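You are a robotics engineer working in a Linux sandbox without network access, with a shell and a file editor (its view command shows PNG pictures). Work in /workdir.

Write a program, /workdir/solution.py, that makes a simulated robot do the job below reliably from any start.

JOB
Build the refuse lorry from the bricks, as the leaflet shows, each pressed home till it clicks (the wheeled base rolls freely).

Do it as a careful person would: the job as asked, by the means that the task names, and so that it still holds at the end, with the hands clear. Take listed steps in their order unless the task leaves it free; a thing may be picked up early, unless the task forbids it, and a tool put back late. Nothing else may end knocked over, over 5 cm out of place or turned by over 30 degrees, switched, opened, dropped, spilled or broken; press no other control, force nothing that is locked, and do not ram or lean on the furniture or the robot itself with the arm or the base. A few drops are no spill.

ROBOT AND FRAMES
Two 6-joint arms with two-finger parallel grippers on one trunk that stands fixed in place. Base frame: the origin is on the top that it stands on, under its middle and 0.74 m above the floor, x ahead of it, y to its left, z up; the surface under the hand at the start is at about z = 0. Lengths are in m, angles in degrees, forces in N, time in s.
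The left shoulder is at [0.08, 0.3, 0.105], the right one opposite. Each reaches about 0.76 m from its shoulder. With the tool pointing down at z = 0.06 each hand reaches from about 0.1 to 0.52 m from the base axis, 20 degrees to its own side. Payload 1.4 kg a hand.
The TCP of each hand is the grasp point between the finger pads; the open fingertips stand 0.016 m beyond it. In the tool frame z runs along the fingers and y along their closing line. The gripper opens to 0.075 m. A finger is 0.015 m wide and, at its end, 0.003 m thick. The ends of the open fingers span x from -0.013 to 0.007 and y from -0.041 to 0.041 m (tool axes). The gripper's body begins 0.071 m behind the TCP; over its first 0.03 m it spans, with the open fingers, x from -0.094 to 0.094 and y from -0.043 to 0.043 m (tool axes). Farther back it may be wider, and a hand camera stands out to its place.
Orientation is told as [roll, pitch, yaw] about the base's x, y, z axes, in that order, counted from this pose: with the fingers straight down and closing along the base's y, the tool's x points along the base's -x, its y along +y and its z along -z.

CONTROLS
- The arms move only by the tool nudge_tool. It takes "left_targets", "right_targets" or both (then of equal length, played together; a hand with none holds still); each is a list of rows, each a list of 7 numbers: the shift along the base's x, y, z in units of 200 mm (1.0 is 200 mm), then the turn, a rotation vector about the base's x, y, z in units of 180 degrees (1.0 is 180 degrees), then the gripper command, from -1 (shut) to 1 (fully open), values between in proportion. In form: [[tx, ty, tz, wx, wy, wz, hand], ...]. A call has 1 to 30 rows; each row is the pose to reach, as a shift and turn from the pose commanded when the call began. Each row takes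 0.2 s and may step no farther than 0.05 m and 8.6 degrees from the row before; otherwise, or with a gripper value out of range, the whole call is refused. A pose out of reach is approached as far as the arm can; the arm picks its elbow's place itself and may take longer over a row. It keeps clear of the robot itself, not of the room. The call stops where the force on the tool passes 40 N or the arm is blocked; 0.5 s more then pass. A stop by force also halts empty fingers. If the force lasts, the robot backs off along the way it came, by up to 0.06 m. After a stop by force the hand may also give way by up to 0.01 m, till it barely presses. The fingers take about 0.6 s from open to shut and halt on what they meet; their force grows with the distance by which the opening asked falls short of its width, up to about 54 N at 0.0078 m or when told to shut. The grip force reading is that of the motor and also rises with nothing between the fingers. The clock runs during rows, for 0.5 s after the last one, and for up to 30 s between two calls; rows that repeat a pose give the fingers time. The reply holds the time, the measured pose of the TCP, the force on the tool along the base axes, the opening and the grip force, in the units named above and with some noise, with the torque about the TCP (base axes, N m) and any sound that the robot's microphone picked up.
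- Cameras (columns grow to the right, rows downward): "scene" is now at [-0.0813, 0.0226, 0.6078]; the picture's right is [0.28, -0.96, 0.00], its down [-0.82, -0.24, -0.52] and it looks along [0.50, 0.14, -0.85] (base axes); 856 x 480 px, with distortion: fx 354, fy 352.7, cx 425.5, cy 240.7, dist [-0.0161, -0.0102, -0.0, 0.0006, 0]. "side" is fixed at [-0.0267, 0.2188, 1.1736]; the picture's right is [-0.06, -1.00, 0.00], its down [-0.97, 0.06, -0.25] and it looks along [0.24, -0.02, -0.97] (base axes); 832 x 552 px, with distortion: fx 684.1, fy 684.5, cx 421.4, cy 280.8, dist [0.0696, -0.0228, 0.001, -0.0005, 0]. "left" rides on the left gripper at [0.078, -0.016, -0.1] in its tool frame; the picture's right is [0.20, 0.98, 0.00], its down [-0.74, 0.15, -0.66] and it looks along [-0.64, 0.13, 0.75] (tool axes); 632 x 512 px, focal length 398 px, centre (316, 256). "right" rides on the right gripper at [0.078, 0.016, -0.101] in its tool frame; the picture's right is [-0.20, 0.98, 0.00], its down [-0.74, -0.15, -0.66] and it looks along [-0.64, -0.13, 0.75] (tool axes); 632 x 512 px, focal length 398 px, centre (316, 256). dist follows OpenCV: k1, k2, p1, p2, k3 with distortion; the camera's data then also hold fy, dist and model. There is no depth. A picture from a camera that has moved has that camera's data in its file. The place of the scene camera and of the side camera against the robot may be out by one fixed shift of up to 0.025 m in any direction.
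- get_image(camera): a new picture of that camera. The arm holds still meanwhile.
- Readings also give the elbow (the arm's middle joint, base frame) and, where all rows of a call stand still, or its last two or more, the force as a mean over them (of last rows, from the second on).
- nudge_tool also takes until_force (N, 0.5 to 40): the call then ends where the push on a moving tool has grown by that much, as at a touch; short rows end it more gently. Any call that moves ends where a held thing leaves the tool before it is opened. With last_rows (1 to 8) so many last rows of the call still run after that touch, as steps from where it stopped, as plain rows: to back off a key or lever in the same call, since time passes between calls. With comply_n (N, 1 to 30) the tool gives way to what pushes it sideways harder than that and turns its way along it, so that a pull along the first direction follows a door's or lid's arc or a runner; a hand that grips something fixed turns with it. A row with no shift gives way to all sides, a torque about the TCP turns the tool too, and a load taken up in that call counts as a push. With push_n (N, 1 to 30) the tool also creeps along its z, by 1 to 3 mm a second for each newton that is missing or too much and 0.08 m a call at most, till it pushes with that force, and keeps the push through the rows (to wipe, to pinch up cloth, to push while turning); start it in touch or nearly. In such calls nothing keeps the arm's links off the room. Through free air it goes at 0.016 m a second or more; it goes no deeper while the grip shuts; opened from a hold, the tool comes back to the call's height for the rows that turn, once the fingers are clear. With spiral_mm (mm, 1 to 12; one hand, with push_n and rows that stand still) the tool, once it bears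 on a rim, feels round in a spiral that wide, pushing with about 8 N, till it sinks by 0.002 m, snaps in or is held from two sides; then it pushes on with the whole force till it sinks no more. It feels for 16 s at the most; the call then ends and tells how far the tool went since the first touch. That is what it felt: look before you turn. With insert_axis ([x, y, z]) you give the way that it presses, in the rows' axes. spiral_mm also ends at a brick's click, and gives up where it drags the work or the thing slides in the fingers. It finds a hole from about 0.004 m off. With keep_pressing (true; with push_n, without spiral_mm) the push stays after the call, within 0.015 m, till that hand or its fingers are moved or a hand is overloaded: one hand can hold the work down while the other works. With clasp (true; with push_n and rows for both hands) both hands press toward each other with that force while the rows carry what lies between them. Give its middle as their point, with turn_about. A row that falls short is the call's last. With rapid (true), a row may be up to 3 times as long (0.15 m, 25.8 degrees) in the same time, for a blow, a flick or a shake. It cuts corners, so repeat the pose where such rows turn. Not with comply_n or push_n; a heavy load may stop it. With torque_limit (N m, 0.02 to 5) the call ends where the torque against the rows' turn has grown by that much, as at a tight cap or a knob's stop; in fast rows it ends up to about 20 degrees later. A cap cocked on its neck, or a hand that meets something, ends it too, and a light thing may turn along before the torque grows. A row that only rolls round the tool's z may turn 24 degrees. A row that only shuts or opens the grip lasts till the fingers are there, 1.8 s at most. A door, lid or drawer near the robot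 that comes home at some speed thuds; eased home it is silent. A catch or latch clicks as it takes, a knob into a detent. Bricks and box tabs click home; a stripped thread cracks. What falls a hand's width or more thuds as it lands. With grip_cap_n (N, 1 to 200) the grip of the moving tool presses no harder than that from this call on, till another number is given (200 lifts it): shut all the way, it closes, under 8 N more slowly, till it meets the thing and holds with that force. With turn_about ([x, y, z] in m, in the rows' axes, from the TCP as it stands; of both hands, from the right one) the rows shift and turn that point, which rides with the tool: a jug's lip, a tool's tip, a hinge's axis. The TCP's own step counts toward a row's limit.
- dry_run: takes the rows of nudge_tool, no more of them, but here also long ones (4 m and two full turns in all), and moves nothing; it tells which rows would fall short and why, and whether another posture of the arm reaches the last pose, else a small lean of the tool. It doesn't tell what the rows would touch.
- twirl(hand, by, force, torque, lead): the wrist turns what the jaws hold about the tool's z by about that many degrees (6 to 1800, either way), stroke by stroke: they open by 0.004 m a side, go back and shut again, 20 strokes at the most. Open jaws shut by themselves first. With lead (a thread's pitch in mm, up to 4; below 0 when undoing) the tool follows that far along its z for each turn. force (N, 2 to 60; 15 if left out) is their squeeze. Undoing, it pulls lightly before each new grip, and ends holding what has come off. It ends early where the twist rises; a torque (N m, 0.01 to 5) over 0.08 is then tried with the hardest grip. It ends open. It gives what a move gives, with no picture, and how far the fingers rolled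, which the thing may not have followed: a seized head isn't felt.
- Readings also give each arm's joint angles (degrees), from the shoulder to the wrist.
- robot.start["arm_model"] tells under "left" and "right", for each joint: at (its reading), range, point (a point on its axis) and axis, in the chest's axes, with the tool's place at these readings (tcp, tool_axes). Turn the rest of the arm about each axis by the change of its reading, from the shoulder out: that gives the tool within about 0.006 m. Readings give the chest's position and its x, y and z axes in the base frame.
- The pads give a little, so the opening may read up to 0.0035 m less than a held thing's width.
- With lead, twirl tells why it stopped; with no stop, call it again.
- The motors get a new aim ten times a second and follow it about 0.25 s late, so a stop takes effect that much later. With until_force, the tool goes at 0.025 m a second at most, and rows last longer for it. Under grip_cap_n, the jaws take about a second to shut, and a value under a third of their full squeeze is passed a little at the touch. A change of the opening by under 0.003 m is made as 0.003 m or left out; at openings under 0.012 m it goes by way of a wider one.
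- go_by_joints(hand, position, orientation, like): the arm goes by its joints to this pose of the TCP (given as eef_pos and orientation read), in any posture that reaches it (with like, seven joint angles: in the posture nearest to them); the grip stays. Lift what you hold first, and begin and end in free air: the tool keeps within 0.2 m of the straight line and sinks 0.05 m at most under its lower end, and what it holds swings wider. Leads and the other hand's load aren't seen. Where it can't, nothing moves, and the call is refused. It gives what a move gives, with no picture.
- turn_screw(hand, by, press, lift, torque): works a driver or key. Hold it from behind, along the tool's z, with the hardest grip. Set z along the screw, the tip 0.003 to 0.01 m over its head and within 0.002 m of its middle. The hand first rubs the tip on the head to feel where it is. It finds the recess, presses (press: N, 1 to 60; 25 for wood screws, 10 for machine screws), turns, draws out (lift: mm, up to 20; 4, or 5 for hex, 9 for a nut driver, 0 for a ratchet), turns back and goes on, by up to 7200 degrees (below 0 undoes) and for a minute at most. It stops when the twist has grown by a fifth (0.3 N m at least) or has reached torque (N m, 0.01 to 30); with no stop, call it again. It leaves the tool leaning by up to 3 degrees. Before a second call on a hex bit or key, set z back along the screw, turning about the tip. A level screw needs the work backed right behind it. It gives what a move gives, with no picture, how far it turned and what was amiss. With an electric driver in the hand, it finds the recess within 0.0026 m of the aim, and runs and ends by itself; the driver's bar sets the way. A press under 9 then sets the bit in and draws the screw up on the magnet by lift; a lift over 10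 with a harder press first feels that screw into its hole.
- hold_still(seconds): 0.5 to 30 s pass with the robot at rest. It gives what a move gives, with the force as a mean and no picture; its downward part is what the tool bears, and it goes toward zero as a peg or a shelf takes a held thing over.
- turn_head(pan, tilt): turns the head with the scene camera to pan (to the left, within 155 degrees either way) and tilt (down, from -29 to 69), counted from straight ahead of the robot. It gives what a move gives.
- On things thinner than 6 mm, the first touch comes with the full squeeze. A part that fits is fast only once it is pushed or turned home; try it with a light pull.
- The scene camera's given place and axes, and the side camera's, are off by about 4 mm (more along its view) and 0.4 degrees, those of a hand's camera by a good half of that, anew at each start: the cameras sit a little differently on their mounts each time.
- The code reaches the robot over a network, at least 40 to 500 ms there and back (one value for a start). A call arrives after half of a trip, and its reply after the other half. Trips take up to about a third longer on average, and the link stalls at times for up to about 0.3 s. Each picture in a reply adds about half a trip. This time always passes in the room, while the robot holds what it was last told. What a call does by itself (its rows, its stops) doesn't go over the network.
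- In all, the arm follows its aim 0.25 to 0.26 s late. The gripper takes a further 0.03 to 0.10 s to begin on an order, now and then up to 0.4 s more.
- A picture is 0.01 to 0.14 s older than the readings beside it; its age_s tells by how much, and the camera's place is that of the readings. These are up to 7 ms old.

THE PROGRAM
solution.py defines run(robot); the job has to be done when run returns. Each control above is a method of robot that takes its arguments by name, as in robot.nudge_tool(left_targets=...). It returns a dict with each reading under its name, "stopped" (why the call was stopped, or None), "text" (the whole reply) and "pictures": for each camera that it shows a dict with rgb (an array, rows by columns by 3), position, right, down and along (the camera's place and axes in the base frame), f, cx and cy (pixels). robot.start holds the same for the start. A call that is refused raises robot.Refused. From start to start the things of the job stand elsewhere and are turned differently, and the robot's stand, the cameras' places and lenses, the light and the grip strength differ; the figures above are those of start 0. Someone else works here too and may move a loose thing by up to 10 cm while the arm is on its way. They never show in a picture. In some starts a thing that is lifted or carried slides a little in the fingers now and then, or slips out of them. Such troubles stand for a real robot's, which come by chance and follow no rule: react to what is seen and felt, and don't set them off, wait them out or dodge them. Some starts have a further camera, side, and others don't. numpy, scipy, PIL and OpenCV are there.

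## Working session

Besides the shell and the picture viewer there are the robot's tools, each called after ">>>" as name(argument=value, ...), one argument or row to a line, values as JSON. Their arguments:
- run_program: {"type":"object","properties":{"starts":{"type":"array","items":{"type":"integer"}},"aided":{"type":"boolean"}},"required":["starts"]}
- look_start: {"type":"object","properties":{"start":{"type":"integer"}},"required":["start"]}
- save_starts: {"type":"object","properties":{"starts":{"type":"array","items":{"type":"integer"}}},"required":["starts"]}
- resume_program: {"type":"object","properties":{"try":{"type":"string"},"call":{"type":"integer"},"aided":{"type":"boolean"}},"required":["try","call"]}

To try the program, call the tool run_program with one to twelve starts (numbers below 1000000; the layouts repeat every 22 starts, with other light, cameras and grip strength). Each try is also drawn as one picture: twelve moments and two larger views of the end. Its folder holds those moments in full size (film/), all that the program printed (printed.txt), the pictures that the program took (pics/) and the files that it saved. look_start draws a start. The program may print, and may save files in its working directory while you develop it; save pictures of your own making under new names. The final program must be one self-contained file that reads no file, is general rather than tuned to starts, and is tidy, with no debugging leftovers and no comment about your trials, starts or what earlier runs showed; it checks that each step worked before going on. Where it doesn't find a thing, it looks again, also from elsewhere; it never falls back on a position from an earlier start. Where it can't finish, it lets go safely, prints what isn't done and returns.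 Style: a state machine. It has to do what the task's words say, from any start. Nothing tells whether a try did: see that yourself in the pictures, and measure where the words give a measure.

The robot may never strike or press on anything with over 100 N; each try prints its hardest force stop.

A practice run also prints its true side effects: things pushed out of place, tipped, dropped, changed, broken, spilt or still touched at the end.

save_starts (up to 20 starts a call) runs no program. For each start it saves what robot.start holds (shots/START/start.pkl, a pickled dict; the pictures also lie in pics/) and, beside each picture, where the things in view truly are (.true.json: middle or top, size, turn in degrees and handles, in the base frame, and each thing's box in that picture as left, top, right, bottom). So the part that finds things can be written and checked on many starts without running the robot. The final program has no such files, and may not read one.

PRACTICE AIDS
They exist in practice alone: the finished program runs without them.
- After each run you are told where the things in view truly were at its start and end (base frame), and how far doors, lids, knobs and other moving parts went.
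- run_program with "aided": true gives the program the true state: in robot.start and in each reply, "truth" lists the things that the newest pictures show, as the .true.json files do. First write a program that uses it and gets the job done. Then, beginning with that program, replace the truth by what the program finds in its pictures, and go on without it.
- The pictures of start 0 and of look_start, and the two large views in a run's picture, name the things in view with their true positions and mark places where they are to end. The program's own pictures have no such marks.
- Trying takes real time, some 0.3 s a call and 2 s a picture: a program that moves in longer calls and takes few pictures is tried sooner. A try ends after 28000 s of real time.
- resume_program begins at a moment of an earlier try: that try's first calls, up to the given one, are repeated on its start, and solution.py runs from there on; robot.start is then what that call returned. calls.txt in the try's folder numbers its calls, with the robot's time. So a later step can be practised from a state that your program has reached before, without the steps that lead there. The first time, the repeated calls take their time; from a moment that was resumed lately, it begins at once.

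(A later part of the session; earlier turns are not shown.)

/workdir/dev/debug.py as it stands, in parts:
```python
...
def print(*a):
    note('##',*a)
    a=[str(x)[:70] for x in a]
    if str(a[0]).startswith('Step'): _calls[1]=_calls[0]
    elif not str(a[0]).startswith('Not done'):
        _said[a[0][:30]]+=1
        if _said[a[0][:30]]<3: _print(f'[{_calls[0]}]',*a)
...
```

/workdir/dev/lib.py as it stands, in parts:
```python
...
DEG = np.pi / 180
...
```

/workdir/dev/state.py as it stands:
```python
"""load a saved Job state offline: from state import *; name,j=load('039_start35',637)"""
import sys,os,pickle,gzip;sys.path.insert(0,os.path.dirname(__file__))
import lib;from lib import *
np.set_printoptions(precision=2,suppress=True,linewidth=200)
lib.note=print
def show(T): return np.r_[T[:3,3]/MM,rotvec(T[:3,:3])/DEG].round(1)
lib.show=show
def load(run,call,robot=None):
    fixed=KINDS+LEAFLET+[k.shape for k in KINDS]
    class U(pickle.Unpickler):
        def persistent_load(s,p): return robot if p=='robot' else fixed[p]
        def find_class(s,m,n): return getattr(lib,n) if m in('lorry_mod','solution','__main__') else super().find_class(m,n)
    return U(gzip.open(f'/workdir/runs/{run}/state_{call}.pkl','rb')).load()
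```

View /workdir/dev/t.png

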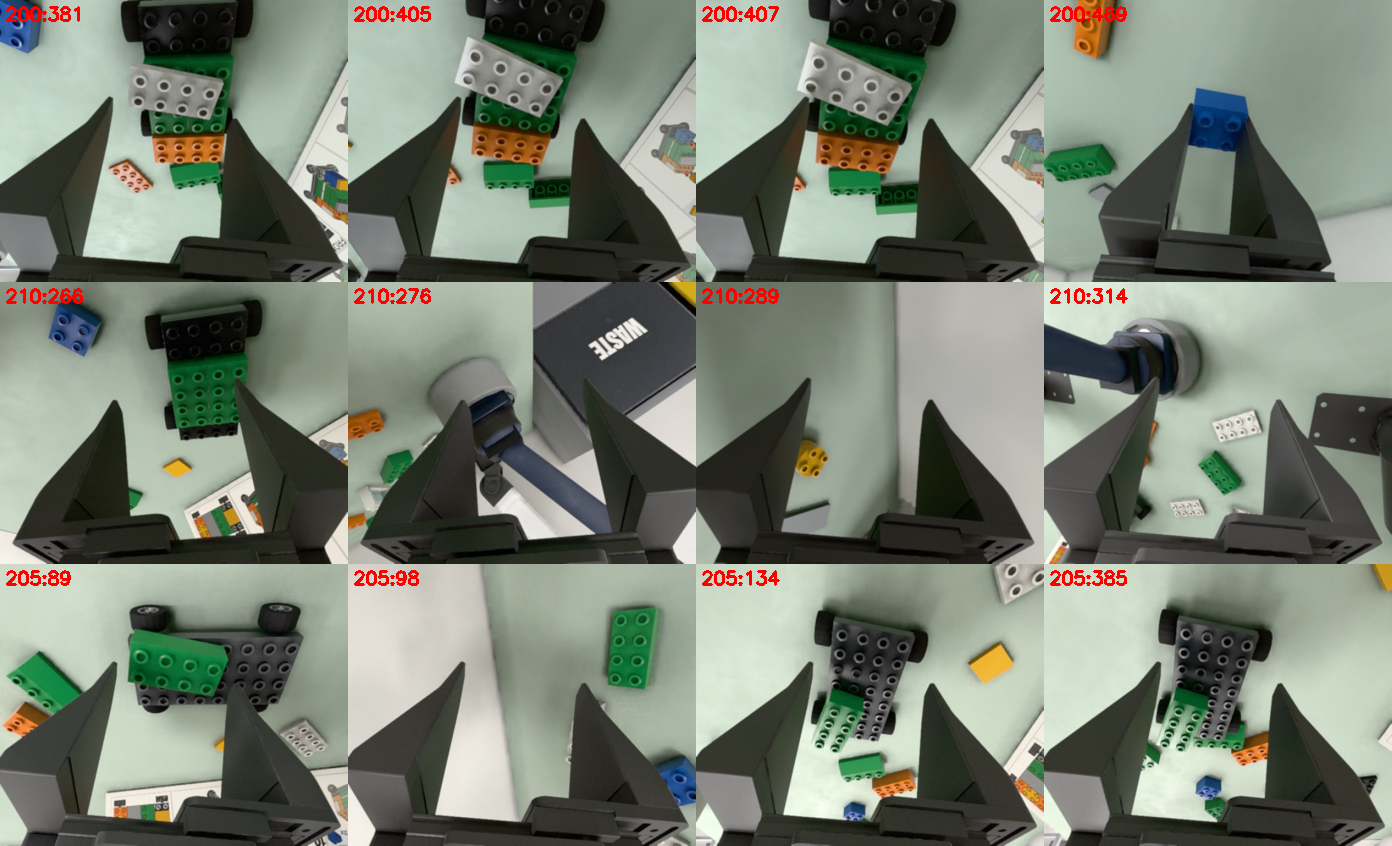

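```bash
cd /workdir; sed -n '/^def link_balls/,/^def outreach/p' dev/src/40_kinematics.py | head -40; ls runs/050_start210/state* | tr '\n' ' ' | sed 's/runs.050_start210.//g'; cat > /tmp/t.py <<'EOF'
import sys,glob,re,time;sys.path.insert(0,'/workdir/dev')
from state import *
for n in (294,299):
  for k in range(n-1,n+2):
    try: name,j=load('050_start210',k)
    except FileNotFoundError: continue
    a=j.arms[0];print(k,name,(a.q/DEG).round(),[(q/DEG).round() for q in a.trail],(j.scouts[0].visited[-1]/DEG).round(),j.world.room.low,j.world.room.high,j.world.room.doubt)
EOF
python3 /tmp/t.py; grep -h "^\[29[3-9]\] !!" runs/050_start210/notes.txt | cut -c1-300; grep -h "arm was blocked" runs/050_start201/notes.txt | grep '!!' | cut -c1-300
```

```text
def link_balls(points, axes):
    """Balls along the upper arm, the forearm and the wrist's outboard motor, given the joints' axes."""
    _, shoulder, elbow, wrist, knuckle, _ = points
    bulge = elbow + (wrist - elbow) * 0.2 + 0.035 * UP
    centres = [shoulder + t * (elbow - shoulder) for t in (0.5, 0.75, 1.0)]
    centres += [bulge + t * (wrist - bulge) for t in (0, 0.33, 0.67, 1)]
    centres += [(wrist + knuckle) / 2 + 0.04 * axes[4], knuckle + 0.058 * axes[4]]
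    return np.c_[centres, [0.045] * 3 + [0.042] * 6]


def segment_distance(points, a, b):
    along = np.clip((points - a) @ (b - a) / ((b - a) @ (b - a)), 0, 1)
    return np.linalg.norm(points - a - np.outer(along, b - a), axis=1)


class Filter:
    """A Kalman filter over the errors of both arms and the places of all things."""

    def __init__(self):
        self.mean, self.covariance = np.zeros(0), np.zeros((0, 0))

    def add(self, mean, covariance):
        index = len(self.mean) + np.arange(len(mean))
        self.mean = np.r_[self.mean, mean]
        self.covariance = block_diag(self.covariance, covariance)
        return index

    def loosen(self, index, spread):
        self.covariance[index, index] += np.square(spread)

    def spread(self, index, slopes):
        return slopes @ self.covariance[np.ix_(index, index)] @ slopes.T

    def update(self, index, slopes, spread, information, pull):
        """Takes in a measurement, in information form, of a deviation whose covariance was spread."""
        after = np.linalg.inv(information + np.linalg.inv(spread))
        gain = self.covariance[:, index] @ slopes.T @ np.linalg.inv(spread)
        self.mean += gain @ after @ pull
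        self.covariance -= gain @ (spread - after) @ gain.T
        self.covariance = (self.covariance + self.covariance.T) / 2
state_111.pkl state_128.pkl state_140.pkl state_178.pkl state_205.pkl state_232.pkl state_263.pkl state_294.pkl state_299.pkl state_530.pkl state_74.pkl state_99.pkl 294 recover [  -3.   20.   20.  -81.   15. -105.] [array([-17., -14.,  35., -27.,   5.,  -3.]), array([-24.,  16.,  17., -69.,  20., -97.]), array([  -4.,   20.,   20.,  -80.,   15., -104.])] [-62. -37.  50. -11. -42.  11.] [-0.11 -0.7   0.  ] [0.71 0.5  0.  ] 0.008
299 recover [  -2.   19.   20.  -78.   16. -106.] [array([-40., -24.,  40.,  -6., -48.,   1.]), array([-40., -15.,   5., -10.,   0.,   1.]), array([-29., -15.,   5., -10.,   0., -88.]), array([-29.,  -3.,  37., -68.,  26., -88.])] [-62. -37.  50. -11. -42.  11.] [-0.11 -0.7   0.  ] [0.71 0.5  0.  ] 0.008
[297] !! nudge_tool ['t: 482.8', "left joints allow a turn about the tool's z of: [20.0, -20.0]", 'the left upper arm leant on something, up to 60 N', 'hardest press of base, trunk or arm so far: 66 N', 'stops so far: 2', 'stopped in row 22 (left hand): the arm was blocked (upper arm on something ou
[235] !! nudge_tool ['t: 451.7', "left joints allow a turn about the tool's z of: [90.0, -150.0]", 'the left forearm leant on something, up to 42 N', 'hardest press of base, trunk or arm so far: 42 N', 'stops so far: 1', 'stopped in row 7 (left hand): the arm was blocked (forearm on something outsid
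[242] !! nudge_tool ['t: 470.1', "left joints allow a turn about the tool's z of: [90.0, -150.0]", 'the left forearm leant on something, up to 12 N', 'hardest press of base, trunk or arm so far: 42 N', 'stops so far: 2', 'stopped in row 3 (left hand): the arm was blocked; the commanded pose is now t
```

```bash
cd /workdir; ls; ls dev dev/src; wc -l dev/src/*.py
```

```text
dev
pics
runs
shots
solution.py
start0
dev:
bench.py
brief.sh
build.py
casts.py
clicks.py
debug.py
draw.py
drop.py
ed.py
exp1.py
exp2.py
exp3.py
exp_blue.py
exp_collect.py
exp_links.py
exp_rooms.py
exp_self.py
exp_self_fit.py
exp_shade.py
exp_stock.py
exph.py
hard.py
lib.py
lost.py
m0.png
m1.png
m2.png
m3.png
old
pair.py
pics.py
presses.py
replay.py
res.py
resumed.py
rooms.pkl
rooms2.py
rooms3.py
searches.py
self.pkl
shade.pkl
solution_028.py
solution_030.py
solution_034.py
solution_039.py
solution_040.py
src
src_034
src_039
src_040
src_046
src_048
src_049
state.py
story.sh
sweep.pkl
t.png
t2.png
util.py
views.pkl
why.py

dev/src:
10_geometry.py
20_parts.py
30_vision.py
40_kinematics.py
44_room.py
46_world.py
50_arm.py
60_search.py
70_plans.py
80_job.py
   150 dev/src/10_geometry.py
   211 dev/src/20_parts.py
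   210 dev/src/30_vision.py
   213 dev/src/40_kinematics.py
   101 dev/src/44_room.py
   305 dev/src/46_world.py
   432 dev/src/50_arm.py
    65 dev/src/60_search.py
   310 dev/src/70_plans.py
   587 dev/src/80_job.py
  2584 total
```

```bash
cd /workdir; cat dev/src/80_job.py
```

```text
# ---------------------------------------------------------------- the job, as a state machine

class Job:
    """Each state is a method that does one step, checks it and returns the next state."""

    HOVER = STUD + 5 * MM
    TRIMS = np.array([(0, 0), (0, 0.3), (0.6, 0), (-0.5, 0), (0, 0), (0.6, -0.6), (1.2, 0.3), (0, 0.8)]) * MM
    PATIENCE = 25

    def __init__(self, robot):
        self.robot, self.world = robot, World()
        self.arms = [Arm(robot, side, self.world) for side in ("left", "right")]
        self.arms[0].other, self.arms[1].other = self.arms[::-1]
        self.scouts, self.planner, self.lorry, self.errand = None, None, None, None
        self.to_do = list(LEAFLET)
        self.site_ready = self.unchecked = self.may_be_laden = False
        self.setbacks = self.errands = self.presses = self.snags = 0
        self.stoop, self.spots, self.excused = 0.0, None, 0

    def run(self, state):
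        while state is not None:
            try:
                state = state()
            except Exception as trouble:
                print(f"{state.__name__}: {trouble}")
                note(*([] if isinstance(trouble, Trouble) else [__import__("traceback").format_exc()]))
                self.setbacks += 1
                state = self.recover if self.setbacks < self.PATIENCE and self.world.bumps < 3 else self.give_up
        for slot in self.to_do:
            print(f"Not done: step {slot.step}, {slot.kind.name}.")
        if self.unheard() > 0:
            print(f"Not sure: {self.unheard()} of the parts built in gave no click.")

    # Getting to know the table.

    def view_room(self):
        for arm in self.arms:
            arm.follow(joint_path([arm.q, tucked(arm.q[0]), PARKED]))
        views = []
        for pan in (-35, 5, 45):
            self.robot.turn_head(pan=pan + 9 * (self.setbacks % 4), tilt=52 - 4 * (self.setbacks % 3))
            views.append(View(self.robot.get_image(camera="scene")["pictures"]["scene"]))
        world = self.world
        world.room = Room(views, [arm.foot for arm in self.arms])
        bare = np.any([view.sample(~grown(~view.colours["table"], 2), world.cells) for view in views], axis=0)
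        world.unseen = np.where(bare, 0.15, 1.0) * world.room.is_open(world.cells, 8 * MM)
        self.scouts = [Scout(arm) for arm in self.arms]
        return self.search

    def search(self):
        self.scouts.sort(key=lambda scout: scout.arm.is_parked())
        for _ in range(60):
            if not self.world.missing():
                self.may_be_laden = False
                return self.study_base if self.planner is None else self.decide
            if self.world.room.doubt > Room.SURE and len(self.world.things) > 14:
                self.world.room.register(self.world.things)
            (gain, q), (other_gain, other_q) = (scout.best() for scout in self.scouts)
            if other_gain > 4 * gain:
                self.scouts.reverse()
                gain, q = other_gain, other_q
            if gain < 0.3:
                if self.may_be_laden and self.site_ready and self.lorry in self.world.things:
                    return self.plan_tipping
                self.may_be_laden = True
                self.world.doubt(np.zeros(3), 2.0)
                self.world.fallen.update(self.world.missing())
                continue
            self.scouts[0].visit(q)
        raise Trouble("not found: " + ", ".join(kind.name for kind in self.world.missing()))

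    def study_base(self):
        """The arm nearer to the base builds; it looks at the base from all sides to learn its own errors."""
        self.lorry = next(thing for thing in self.world.things if thing.kind is BASE)
        self.world.base_found = True
        arm = min(self.arms, key=lambda arm: np.linalg.norm(self.lorry.middle() - arm.foot))
        self.world.room.register(self.world.things)
        arm.other.park()
        for angles in ((0, -10, 0), (-50, -25, 15), (-95, -8, -15), (40, -30, -15), (95, -8, 15)):
            q = arm.vantage(self.lorry.middle() + DECK * UP, *angles)
            if q is not None and arm.reaches(q):
                self.world.survey(arm.look())
        self.planner = Planner(self.world, arm)
        return self.decide

    # Deciding what comes next.

    def decide(self):
        planner, self.errand, self.world.wary = self.planner, None, World.WARY
        if self.world.lost_lorry is not None:
            return self.search
        if self.unchecked:
            return self.inspect
        if self.site_ready and self.spots_to_tamp():
            return self.tamp
        if not self.to_do:
            return self.finish
        if self.world.missing():
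            return self.search
        self.errands += 1
        if self.errands > 2 * self.PATIENCE or self.snags > 2:
            return self.give_up
        if self.lorry.shape is BASE.shape and abs(planner.facing(self.lorry.spot())) > np.pi / 2:
            self.lorry.put(self.lorry.place() @ flat(0, 0, np.pi), Thing.LOOSE / 10)
        if self.site_ready and not (abs(planner.facing(self.lorry.spot())) < 35 * DEG
                                    and planner.serves(self.lorry.spot(), self.to_do[:1], -5 * MM)):
            self.site_ready, planner.site = False, None
        if not self.site_ready:
            return self.prepare_site
        planner.site = self.lorry.spot()
        self.errand = planner.fetch(self.to_do[0].kind)
        return self.reach

    def spots_to_tamp(self):
        """While a click is lacking, the open spots are tamped in turn: once, and twice more on the complete lorry."""
        self.excused = min(self.excused, max(self.unheard(), 0))
        if self.unheard() <= self.excused:
            self.spots = None
        elif self.spots is None:
            self.spots = self.open_spots() * (1 if self.to_do else 2)
        elif not self.spots:
            self.spots, self.excused = None, self.unheard()
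        return self.spots

    def prepare_site(self):
        planner = self.planner
        if planner.site is None:
            planner.site = planner.choose_site(self.lorry, self.to_do)
        for thing in planner.in_the_way(planner.site):
            self.errand = planner.first_errand([thing], (planner.put_aside,))
            if self.errand is not None:
                return self.reach
        miss = flat_terms(inv(planner.site) @ self.lorry.spot())
        if np.hypot(*miss[:2]) < 15 * MM and abs(miss[2]) < 10 * DEG:
            self.site_ready = True
            return self.decide
        self.errand = planner.shift_lorry(self.lorry, planner.site)
        if self.errand is None:
            planner.site = None
            raise Trouble("the lorry can't be brought to its site")
        return self.reach

    # Taking a thing and putting it down.

    def hover_pose(self):
        arm, thing, grasp = self.errand.arm, self.errand.thing, self.errand.grasp
        hover = arm.hover_for(thing.spot() @ grasp.tool, rise_over(thing, grasp), arm.balls(grasp.opening),
                              arm.obstacles(1 * MM, [thing]))
        if hover is None:
            raise Trouble(f"the way to the {thing.kind.name} is no longer free")
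        return hover

    def confirm(self, arm, thing):
        """Looks again to make sure that the thing is still there, and tells how far off it was."""
        before = thing.middle()
        self.world.survey(arm.look())
        if thing not in self.world.things or thing.last_seen != self.world.looks:
            self.world.lose(thing)
            raise Trouble(f"the {thing.kind.name} is not where it was")
        return np.linalg.norm(thing.middle() - before)

    def reach(self):
        arm, thing, grasp = self.errand.arm, self.errand.thing, self.errand.grasp
        arm.other.park()
        arm.ask_gap(grasp.opening)
        hover = self.hover_pose()
        self.errand.aim = thing.spot() @ grasp.tool
        arm.travel(arm.readings(hover), arm.line(hover, shift(z=-4 * MM) @ self.errand.aim, 0.015))
        if self.confirm(arm, thing) > 15 * MM:
            return self.decide
        return self.descend if grasp.width else self.drag

    def drag(self):
        """Presses the shut fingers lightly on the thing, a little behind its middle, and draws it along the table."""
        arm, thing, grasp, spot = self.errand.arm, self.errand.thing, self.errand.grasp, self.errand.spot
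        way = spot[:3, 3] - thing.middle()
        self.planner.failures.append((arm.side, self.errand.aim))
        start = shift(*unit(way) * -3 * MM) @ thing.spot() @ grasp.tool
        end = shift(*way) @ start
        path = arm.line(arm.tool(), start, 0.008)
        arm.follow(path)
        note("touch", show(inv(start) @ arm.tool()), arm.force)
        arm.follow(path[-1:] * 4 + arm.line(start, end, 0.005), press=3.0)
        note("dragged", show(inv(end) @ arm.tool()), arm.force)
        thing.put(shift(*way) @ thing.place(), Thing.LOOSE / 3)
        arm.rise(50 * MM)
        self.confirm(arm, thing)
        return self.decide

    def descend(self):
        """Stops just over the thing for a last look and a trim, then puts the fingers down beside it."""
        arm, thing, grasp = self.errand.arm, self.errand.thing, self.errand.grasp
        hover, goal = self.hover_pose(), thing.spot() @ grasp.tool
        back = (hover - goal)[:3, 3] / rise_over(thing, grasp)
        poised = shift(*back * (thing.top() + 6 * MM - grasp.tips))
        arm.glide(poised @ goal, 0.008)
        if self.confirm(arm, thing) > 8 * MM:
            arm.glide(hover)
            return self.decide
        goal = thing.spot() @ grasp.tool
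        note("poised", show(inv(poised @ goal) @ arm.tool()))
        for _ in range(3):
            aside = log6(inv(poised @ goal) @ arm.tool())[1]
            if abs(aside) < 1.5 * MM:
                break
            arm.flick(arm.correction(arm.tool(), arm.tool() @ shift(y=-aside))[1:])
        bent = (arm.q - arm.readings(poised @ goal)) * [1, 0, 0, 0, 1, 1]
        note("trimmed", show(inv(poised @ goal) @ arm.tool()))
        low = shift(z=-3 * MM if grasp.tips < 3 * MM else 0) @ goal
        arm.follow([q + bent for q in arm.line(poised @ goal, low, 0.005)])
        note("down", show(inv(goal) @ arm.tool()), arm.force)
        if (arm.tool() - goal)[2, 3] > (2.2 * MM if grasp.tips < 3 * MM else 5 * MM):
            raise Trouble(f"the fingers did not get down beside the {thing.kind.name}")
        return self.grip

    def grip(self):
        arm, thing, grasp = self.errand.arm, self.errand.thing, self.errand.grasp
        hover = self.hover_pose()
        arm.set_gap(0)
        if abs(arm.gap + 1.5 * MM - grasp.width) > 2.5 * MM:
            raise Trouble(f"the fingers closed to {arm.gap / MM:.0f} mm on the {thing.kind.name}")
        low, seat = arm.tool()[2, 3], inv(arm.tool()) @ thing.place()
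        seat[1, 3] = 0
        try:
            arm.glide(hover, 0.012)
        except Trouble:
            if arm.tool()[2, 3] < low + 20 * MM:
                self.snags += 1
                raise Trouble(f"the {thing.kind.name} is stuck fast")
            arm.settle()
        arm.load, self.errand.aim, self.snags = Load(thing, seat), None, 0
        self.world.things.remove(thing)
        thing.taken_from.append(thing.middle())
        fit = arm.look().load
        note("held", arm.gap, round(fit.score, 2), show(grasp.tool @ arm.load.seat @ inv(thing.rest)))
        if fit.score < 0.45:
            raise Trouble(f"the {thing.kind.name} does not show in the hand")
        if self.errand.spot is None:
            return self.bring
        return self.tip_out if self.errand.to_tip else self.put_down

    def put_down(self):
        arm, thing, grasp, spot = self.errand.arm, self.errand.thing, self.errand.grasp, self.errand.spot

        def way():
            goal = self.planner.put_pose(arm, arm.load, grasp, spot)
            hover = arm.hover_for(goal, rise_over(thing, grasp), arm.balls(grasp.opening), arm.obstacles(3 * MM))
            if hover is None:
                raise Trouble(f"there is no room for the {thing.kind.name}")
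            return goal, hover

        goal, hover = way()
        self.errand.aim = goal
        arm.travel(arm.readings(hover), arm.line(hover, shift(z=-4 * MM) @ goal, 0.015))
        self.world.survey(arm.look())
        goal, hover = way()
        near = between(goal, hover, 0.25)
        arm.follow(arm.line(arm.tool(), near, 0.012) + arm.line(near, shift(z=-2.5 * MM) @ goal, 0.004))
        note("put", show(inv(goal) @ arm.tool()), arm.force)
        place = arm.tool() @ arm.load.seat
        if (arm.tool() - goal)[2, 3] > 7 * MM:
            if not self.errand.may_be_fast:
                raise Trouble(f"something lies under the {thing.kind.name}")
            # The part was fast after all, and the lorry has come along.
            self.lorry.put(place @ inv(self.slot_goal()), Thing.LOOSE)
            self.world.forget(self.lorry)
            return self.release
        arm.load = None
        if grasp.rest is thing.rest:
            thing.put(place, Thing.LOOSE / 10)
            self.world.things.append(thing)
        else:
            self.world.doubt(place[:3, 3], 0.06)
        arm.set_gap(grasp.opening)
        arm.glide(hover)
        self.world.survey(arm.look())
        return self.decide

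    # Building a part in.

    def slot_goal(self):
        return self.to_do[0].pose_for(self.errand.arm.load.seat)

    def clear_height(self):
        return self.lorry.top() + 14 * MM - self.to_do[0].pose[2, 3]

    def tool_at(self, height):
        arm = self.errand.arm
        return arm.eased(self.lorry.place() @ shift(z=height) @ self.slot_goal() @ inv(arm.load.seat))

    def sight_lorry(self, roam=2 * MM, strain=0.0):
        """A picture and the lorry's fit in it; strain allows for an arm that bends under load."""
        arm, world, lorry = self.planner.builder, self.world, self.lorry
        view = arm.look(lorry)
        fit = world.find(view, lorry, roam, strain, 0.7 * DEG)
        if roam > 5 * MM:
            fit = world.off_by_a_stud(view, lorry.shape, fit)
            if fit.score < 0.53:
                world.forget(lorry)
                raise Trouble("the lorry is not where it was")
        if not strain and fit.score > 0.45:
            world.estimate.loosen(lorry.index, Thing.LOOSE / 50)
            world.absorb(view, lorry, fit)
        self.scores = round(fit.score, 2), round(fit.share, 2), *((round(view.load.score, 2), round(view.load.share, 2)) if arm.load else ())
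        return view, fit

    def bring(self):
        """Brings the part over its slot, clear above the lorry."""
        arm = self.errand.arm
        if self.world.lost_lorry is not None:
            raise Trouble("the lorry has gone from its place")
        for attempt in range(4):
            if not arm.load.sits_well():
                raise Trouble(f"the {self.to_do[0].kind.name} sits badly in the fingers")
            goal = arm.readings(self.tool_at(self.clear_height()))
            if attempt == 0:
                arm.travel(goal)
            elif abs(goal - arm.readings(arm.tool()))[0] > 0.45 * DEG:
                arm.follow(joint_path([arm.q, goal]) + [goal])
            else:
                break
            self.sight_lorry(12 * MM)
            note("  over", (arm.readings(self.tool_at(self.clear_height())) - arm.readings(arm.tool())) / DEG, self.scores)
        return self.lower

    def lower(self):
        """Comes down to just over the studs without swinging, the wrist bent a little to keep clear of a neighbour."""
        arm, slot = self.errand.arm, self.to_do[0]
        height = (inv(self.lorry.place()) @ arm.tool() @ arm.load.seat)[2, 3] - slot.pose[2, 3]
        end = self.tool_at(self.HOVER)
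        path = [np.r_[arm.q[0], q[1:]] for q in arm.line(self.tool_at(min(height, self.clear_height())), end, 0.007)]
        aside = shift(*self.lorry.place()[:3, :3] @ slot.open_side() * 4 * MM)
        bend = arm.correction(arm.calibration.tool(path[-1], arm.slack) @ arm.load.seat, aside @ end @ arm.load.seat, path[-1])
        arm.follow([q + np.r_[0, 0, 0, bend[1:]] for q in path[:1] * 3 + path])
        arm.settle()
        return self.align

    def align(self):
        """Steers the part by sight till the shoulder alone will bring it down on its studs."""
        arm, slot = self.errand.arm, self.to_do[0]
        outward, across = self.TRIMS[self.presses % len(self.TRIMS)]
        trim = slot.open_side() * 0.3 * MM + [outward * (np.sign(slot.pose[0, 3]) or 1), across, STUD]
        goal, levers = shift(*trim) @ self.slot_goal(), np.array([0.25, 0.18, 0.044])
        for attempt in range(22):
            view, fit = self.sight_lorry()
            if fit.score < 0.45:
                break
            relative = inv(fit.seen) @ view.load.seen
            change = arm.correction(self.lorry.place() @ relative, self.lorry.place() @ goal)
            miss = np.abs(change[1:] * levers)
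            note("  align", change[1:] * levers / MM, "h", round((relative - goal)[2, 3] / MM, 1), show(shift(*-goal[:3, 3]) @ relative @ inv(pose(goal[:3, :3])))[3:5], self.scores)
            if (relative - goal)[2, 3] < 1.2 * MM:
                arm.lift_a_little(3 * MM)
            elif miss.max() > (0.25 + 0.012 * attempt) * MM:
                arm.flick(change[1:] * (miss > 0.2 * MM))
            else:
                self.stoop = change[0]
                return self.press
        return self.start_over

    def press(self):
        """Sets the part on its studs, leans on it if they have entered, and makes sure by ear or by eye that it is down.

        No picture is taken while the hand leans, since a click would go unheard meanwhile.
        """
        arm, slot, goal = self.errand.arm, self.to_do[0], self.slot_goal()
        self.presses += 1

        def offset():
            view, fit = self.sight_lorry(strain=1 * MM)
            relative = inv(fit.seen) @ view.load.seen
            note("  at", show(shift(*-goal[:3, 3]) @ relative @ inv(pose(goal[:3, :3]))), self.scores)
            return (relative - goal)[:3, 3], rotvec(relative[:3, :3] @ goal[:3, :3].T)[0]

        q = arm.touch_down(self.stoop)
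        before, tilt = offset()
        entered = np.array([1.4, 0.8, 3.8 if slot.over_axle else 4.5]) + 0.15 * max(self.presses - 4, 0)
        if (np.abs(before) > entered * MM).any():
            return self.try_lifting
        point = apply(self.lorry.place(), goal[:3, 3] + slot.camera_side * slot.over_axle * 2.5 * MM)
        self.errand.may_be_fast = True
        try:
            arm.bear_down(q, point, 33, np.clip(1 * DEG - tilt, 1 * DEG, 2.6 * DEG) * slot.kind.length / (4 * PITCH))
            if self.unheard() >= 0:
                note("  rock")
                arm.send([arm.aim + arm.tipping(point) * 1 * DEG] * 5)
            arm.send([q, arm.q])
        except Trouble:
            arm.settle()
        if self.unheard() < 0 or 2 * MM < (before - offset()[0])[2] < 6 * MM:
            return self.release
        return self.try_lifting

    def unheard(self):
        """How many more parts are built in than have clicked."""
        return len(self.built()) - self.world.clicks

    def try_lifting(self):
        """Lifts a part that may not have gone in; if the lorry comes along, it is fast after all."""
        arm, pressed = self.errand.arm, self.errand.arm.q
        arm.lift_a_little(6 * MM)
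        view, staying = self.sight_lorry(strain=0.3 * MM)
        seen = view.load.seen @ inv(self.slot_goal())
        spread = np.diag(np.square([1 * MM] * 3 + [1 * DEG] * 3))
        hanging = view.fit(self.lorry.shape, view.slide(self.lorry.shape, seen, 6)[1], seen, spread)
        fit = max(staying, hanging, key=lambda fit: fit.score)
        rise = (inv(fit.seen) @ seen)[2, 3]
        note("  lifted", round(staying.score, 2), round(hanging.score, 2), round(rise / MM, 1))
        if fit.score < 0.45:
            raise Trouble("the lorry has slipped from under the part")
        if rise < 2.5 * MM:
            arm.follow([pressed] * 3)
            return self.release
        self.errand.may_be_fast = False
        return self.align if self.presses % 4 else self.start_over

    def start_over(self):
        """Takes the part back up, where it is in full view, for a fresh approach or a fresh grip."""
        arm = self.errand.arm
        arm.glide(self.tool_at(self.clear_height()))
        arm.load.reference = None
        self.setbacks += 1
        if self.setbacks % 2 == 0:
            raise Trouble(f"the {self.to_do[0].kind.name} will not go home")
        return self.bring

    def release(self):
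        arm = self.errand.arm
        arm.load = None
        self.count_built(len(self.built()) + 1)
        arm.set_gap(self.errand.grasp.opening)
        arm.rise(max(self.lorry.top() + TIP + 16 * MM - arm.tool()[2, 3], 35 * MM))
        return self.decide

    def built(self):
        return LEAFLET[:len(LEAFLET) - len(self.to_do)]

    def count_built(self, count):
        """Notes that so many of the leaflet's parts are on the lorry."""
        self.unchecked, self.to_do = count > len(self.built()), LEAFLET[count:]
        self.lorry.shape = lorry_shape(count)
        self.world.stock = Counter([BASE] + [slot.kind for slot in self.to_do])

    def inspect(self):
        """Looks at the part just built in. One that has neither clicked nor shows in its place is looked for."""
        arm, slot, world, lorry = self.planner.builder, self.built()[-1], self.world, self.lorry
        below, snug = lorry_shape(len(self.built()) - 1), np.diag(np.square([0.3 * MM] * 3 + [0.3 * DEG] * 3))
        point = apply(lorry.place(), slot.pose[:3, 3] * [0.6, 0, 1] + slot.kind.height * UP)
        arm.other.park()
        for twist, pitch in itertools.product((0, 30, -30), (-20, -28, -12)):
            q = arm.vantage(point, twist, pitch)
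            if q is not None and arm.reaches(q):
                break
        view = arm.look()
        seen = world.find(view, lorry, 8 * MM).seen
        fit = view.fit(below, seen, seen, snug * 9, [solid.moved(seen @ slot.pose) for solid in slot.kind.shape.solids])
        place = fit.seen @ slot.pose
        part = view.fit(slot.kind.shape, place, place, snug, [solid.moved(fit.seen) for solid in below.solids], (2, 2))
        note("  inspect", round(fit.score, 2), round(part.score, 2), part.count, q is not None)
        if self.unheard() > 0 and fit.score < 0.45:
            world.forget(lorry)
            raise Trouble("the lorry is not where it was")
        world.estimate.loosen(lorry.index, Thing.LOOSE / 10)
        if self.unheard() > 0 and part.score < 0.45:
            self.count_built(len(self.built()) - 1)
            world.fallen[slot.kind] += 1
            world.doubt(lorry.middle(), 0.14)
            self.may_be_laden = True
            raise Trouble(f"the {slot.kind.name} is not in its place")
        self.unchecked = False
        self.setbacks = self.errands = self.presses = 0
        print(f"Step {slot.step}: the {slot.kind.name} is in its place.")
        world.survey(view)
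        self.excused *= bool(self.to_do)
        return self.decide

    def open_spots(self):
        """The spots at which the shut fingers can get at the parts built so far, the latest first."""
        solids, balls = self.lorry.shape.solids, self.planner.builder.balls(0.0)

        def is_open(spot):
            fingers = apply(shift(z=5 * MM) @ spot, balls[:, :3])
            return all(solid.distance(apply(spot, TIP * UP)) > -1 * MM
                       and (solid.distance(fingers) > balls[:, 3] + 2.5 * MM).all() for solid in solids)

        return [spot for slot in self.built()[::-1] for spot in slot.thumb_poses() if is_open(spot)]

    def tamp(self):
        """Presses a spot of the lorry's top with the shut fingertips, which lays the parts under it flat."""
        arm, lorry, spot = self.planner.builder, self.lorry, self.spots.pop(0)

        def tool_at(height):
            return arm.eased(lorry.place() @ shift(z=height) @ spot)

        clear = lorry.top() + TIP + 12 * MM - spot[2, 3]
        arm.other.park()
        arm.ask_gap(0)
        arm.travel(arm.readings(tool_at(clear)))
        self.sight_lorry(8 * MM)
        arm.follow(arm.line(arm.tool(), tool_at(clear), 0.01) + arm.line(tool_at(clear), tool_at(7 * MM), 0.008))
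        arm.settle()
        for _ in range(4):
            change = arm.correction(arm.tool() @ shift(z=TIP), tool_at(0) @ shift(z=TIP))
            if np.abs(change[1:3] * [0.25, 0.18]).max() < 1.2 * MM:
                break
            arm.flick(change[1:] * [1, 1, 0])
        note("  tamp", (spot[:3, 3] / MM).round(), show(inv(lorry.place() @ spot) @ arm.tool()), self.scores, self.unheard())
        try:
            arm.bear_down(arm.touch_down(change[0]), apply(tool_at(0), TIP * UP), 32)
        finally:
            note("  tamped", show(inv(lorry.place() @ spot) @ arm.tool()), self.unheard())
            arm.send([arm.q] * 2)
            arm.rise(clear)
        return self.decide

    # Setbacks and the end.

    def recover(self):
        """Gets the hand clear; a thing that it still holds is put down, one that fell is looked for."""
        if self.errand is None:
            return self.view_room if self.scouts is None else self.search
        arm, thing, grasp = self.errand.arm, self.errand.thing, self.errand.grasp
        if self.errand.aim is not None:
            self.planner.failures.append((arm.side, self.errand.aim))
        arm.settle()
        if arm.load is not None and abs(arm.gap - grasp.width) > 6 * MM:
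            print(f"The {thing.kind.name} has fallen.")
            thing.put(arm.tool() @ arm.load.seat, Thing.LOOSE)
            self.world.lose(thing)
            self.may_be_laden = np.linalg.norm(thing.middle() - self.lorry.middle()) < 0.13
            arm.load = None
        if arm.load is None:
            arm.set_gap(grasp.opening)
        if arm.clearance(arm.q, arm.balls(), arm.obstacles(15 * MM)) < -5 * MM:
            arm.rise(max(self.lorry.top() + 14 * MM, 55 * MM) - arm.lowest(arm.tool(), arm.balls()))
        self.world.survey(arm.look())
        if arm.load is None:
            return self.decide
        spot = self.planner.spot_for(arm, arm.load, grasp, False)
        self.errand.spot = self.errand.spot if spot is None else spot
        if self.errand.spot is None:
            raise Trouble(f"there is nowhere to put the {thing.kind.name}")
        return self.put_down

    def plan_tipping(self):
        """A fallen part that is not on the table may lie on the lorry, which is therefore taken up."""
        planner = self.planner
        self.errand = planner.first_errand([self.lorry], (lambda lorry: planner.shift_lorry(lorry, lorry.spot()),))
        if self.errand is None:
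            self.may_be_laden = False
            raise Trouble("no hand can get at the lorry")
        self.errand.to_tip = True
        return self.reach

    def tip_out(self):
        """Tilts the lorry toward each end, so that a loose part slides off."""
        arm, self.may_be_laden = self.errand.arm, False
        for way in (-1, 1):
            path = self.planner.tilting_path(way)
            arm.travel(path[0], path)
            self.world.doubt(arm.tool()[:3, 3], 0.16)
            arm.follow(path + path[-1:] * 5 + path[::-1])
            arm.look()
        return self.put_down

    def finish(self):
        for arm in self.arms:
            arm.park()
        self.world.listen(self.robot.hold_still(seconds=10))
        return self.tamp if self.spots_to_tamp() else None

    def give_up(self):
        """Sets down what a hand still holds and gets both hands clear, as far as each step can be made."""
        for arm in self.arms:
            for step in (arm.settle, arm.set_down, arm.park):
                try:
                    step()
                except Exception as trouble:
                    print(f"give_up: {trouble}")
        return None


def run(robot):
    job = Job(robot)
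    job.run(job.view_room)
```

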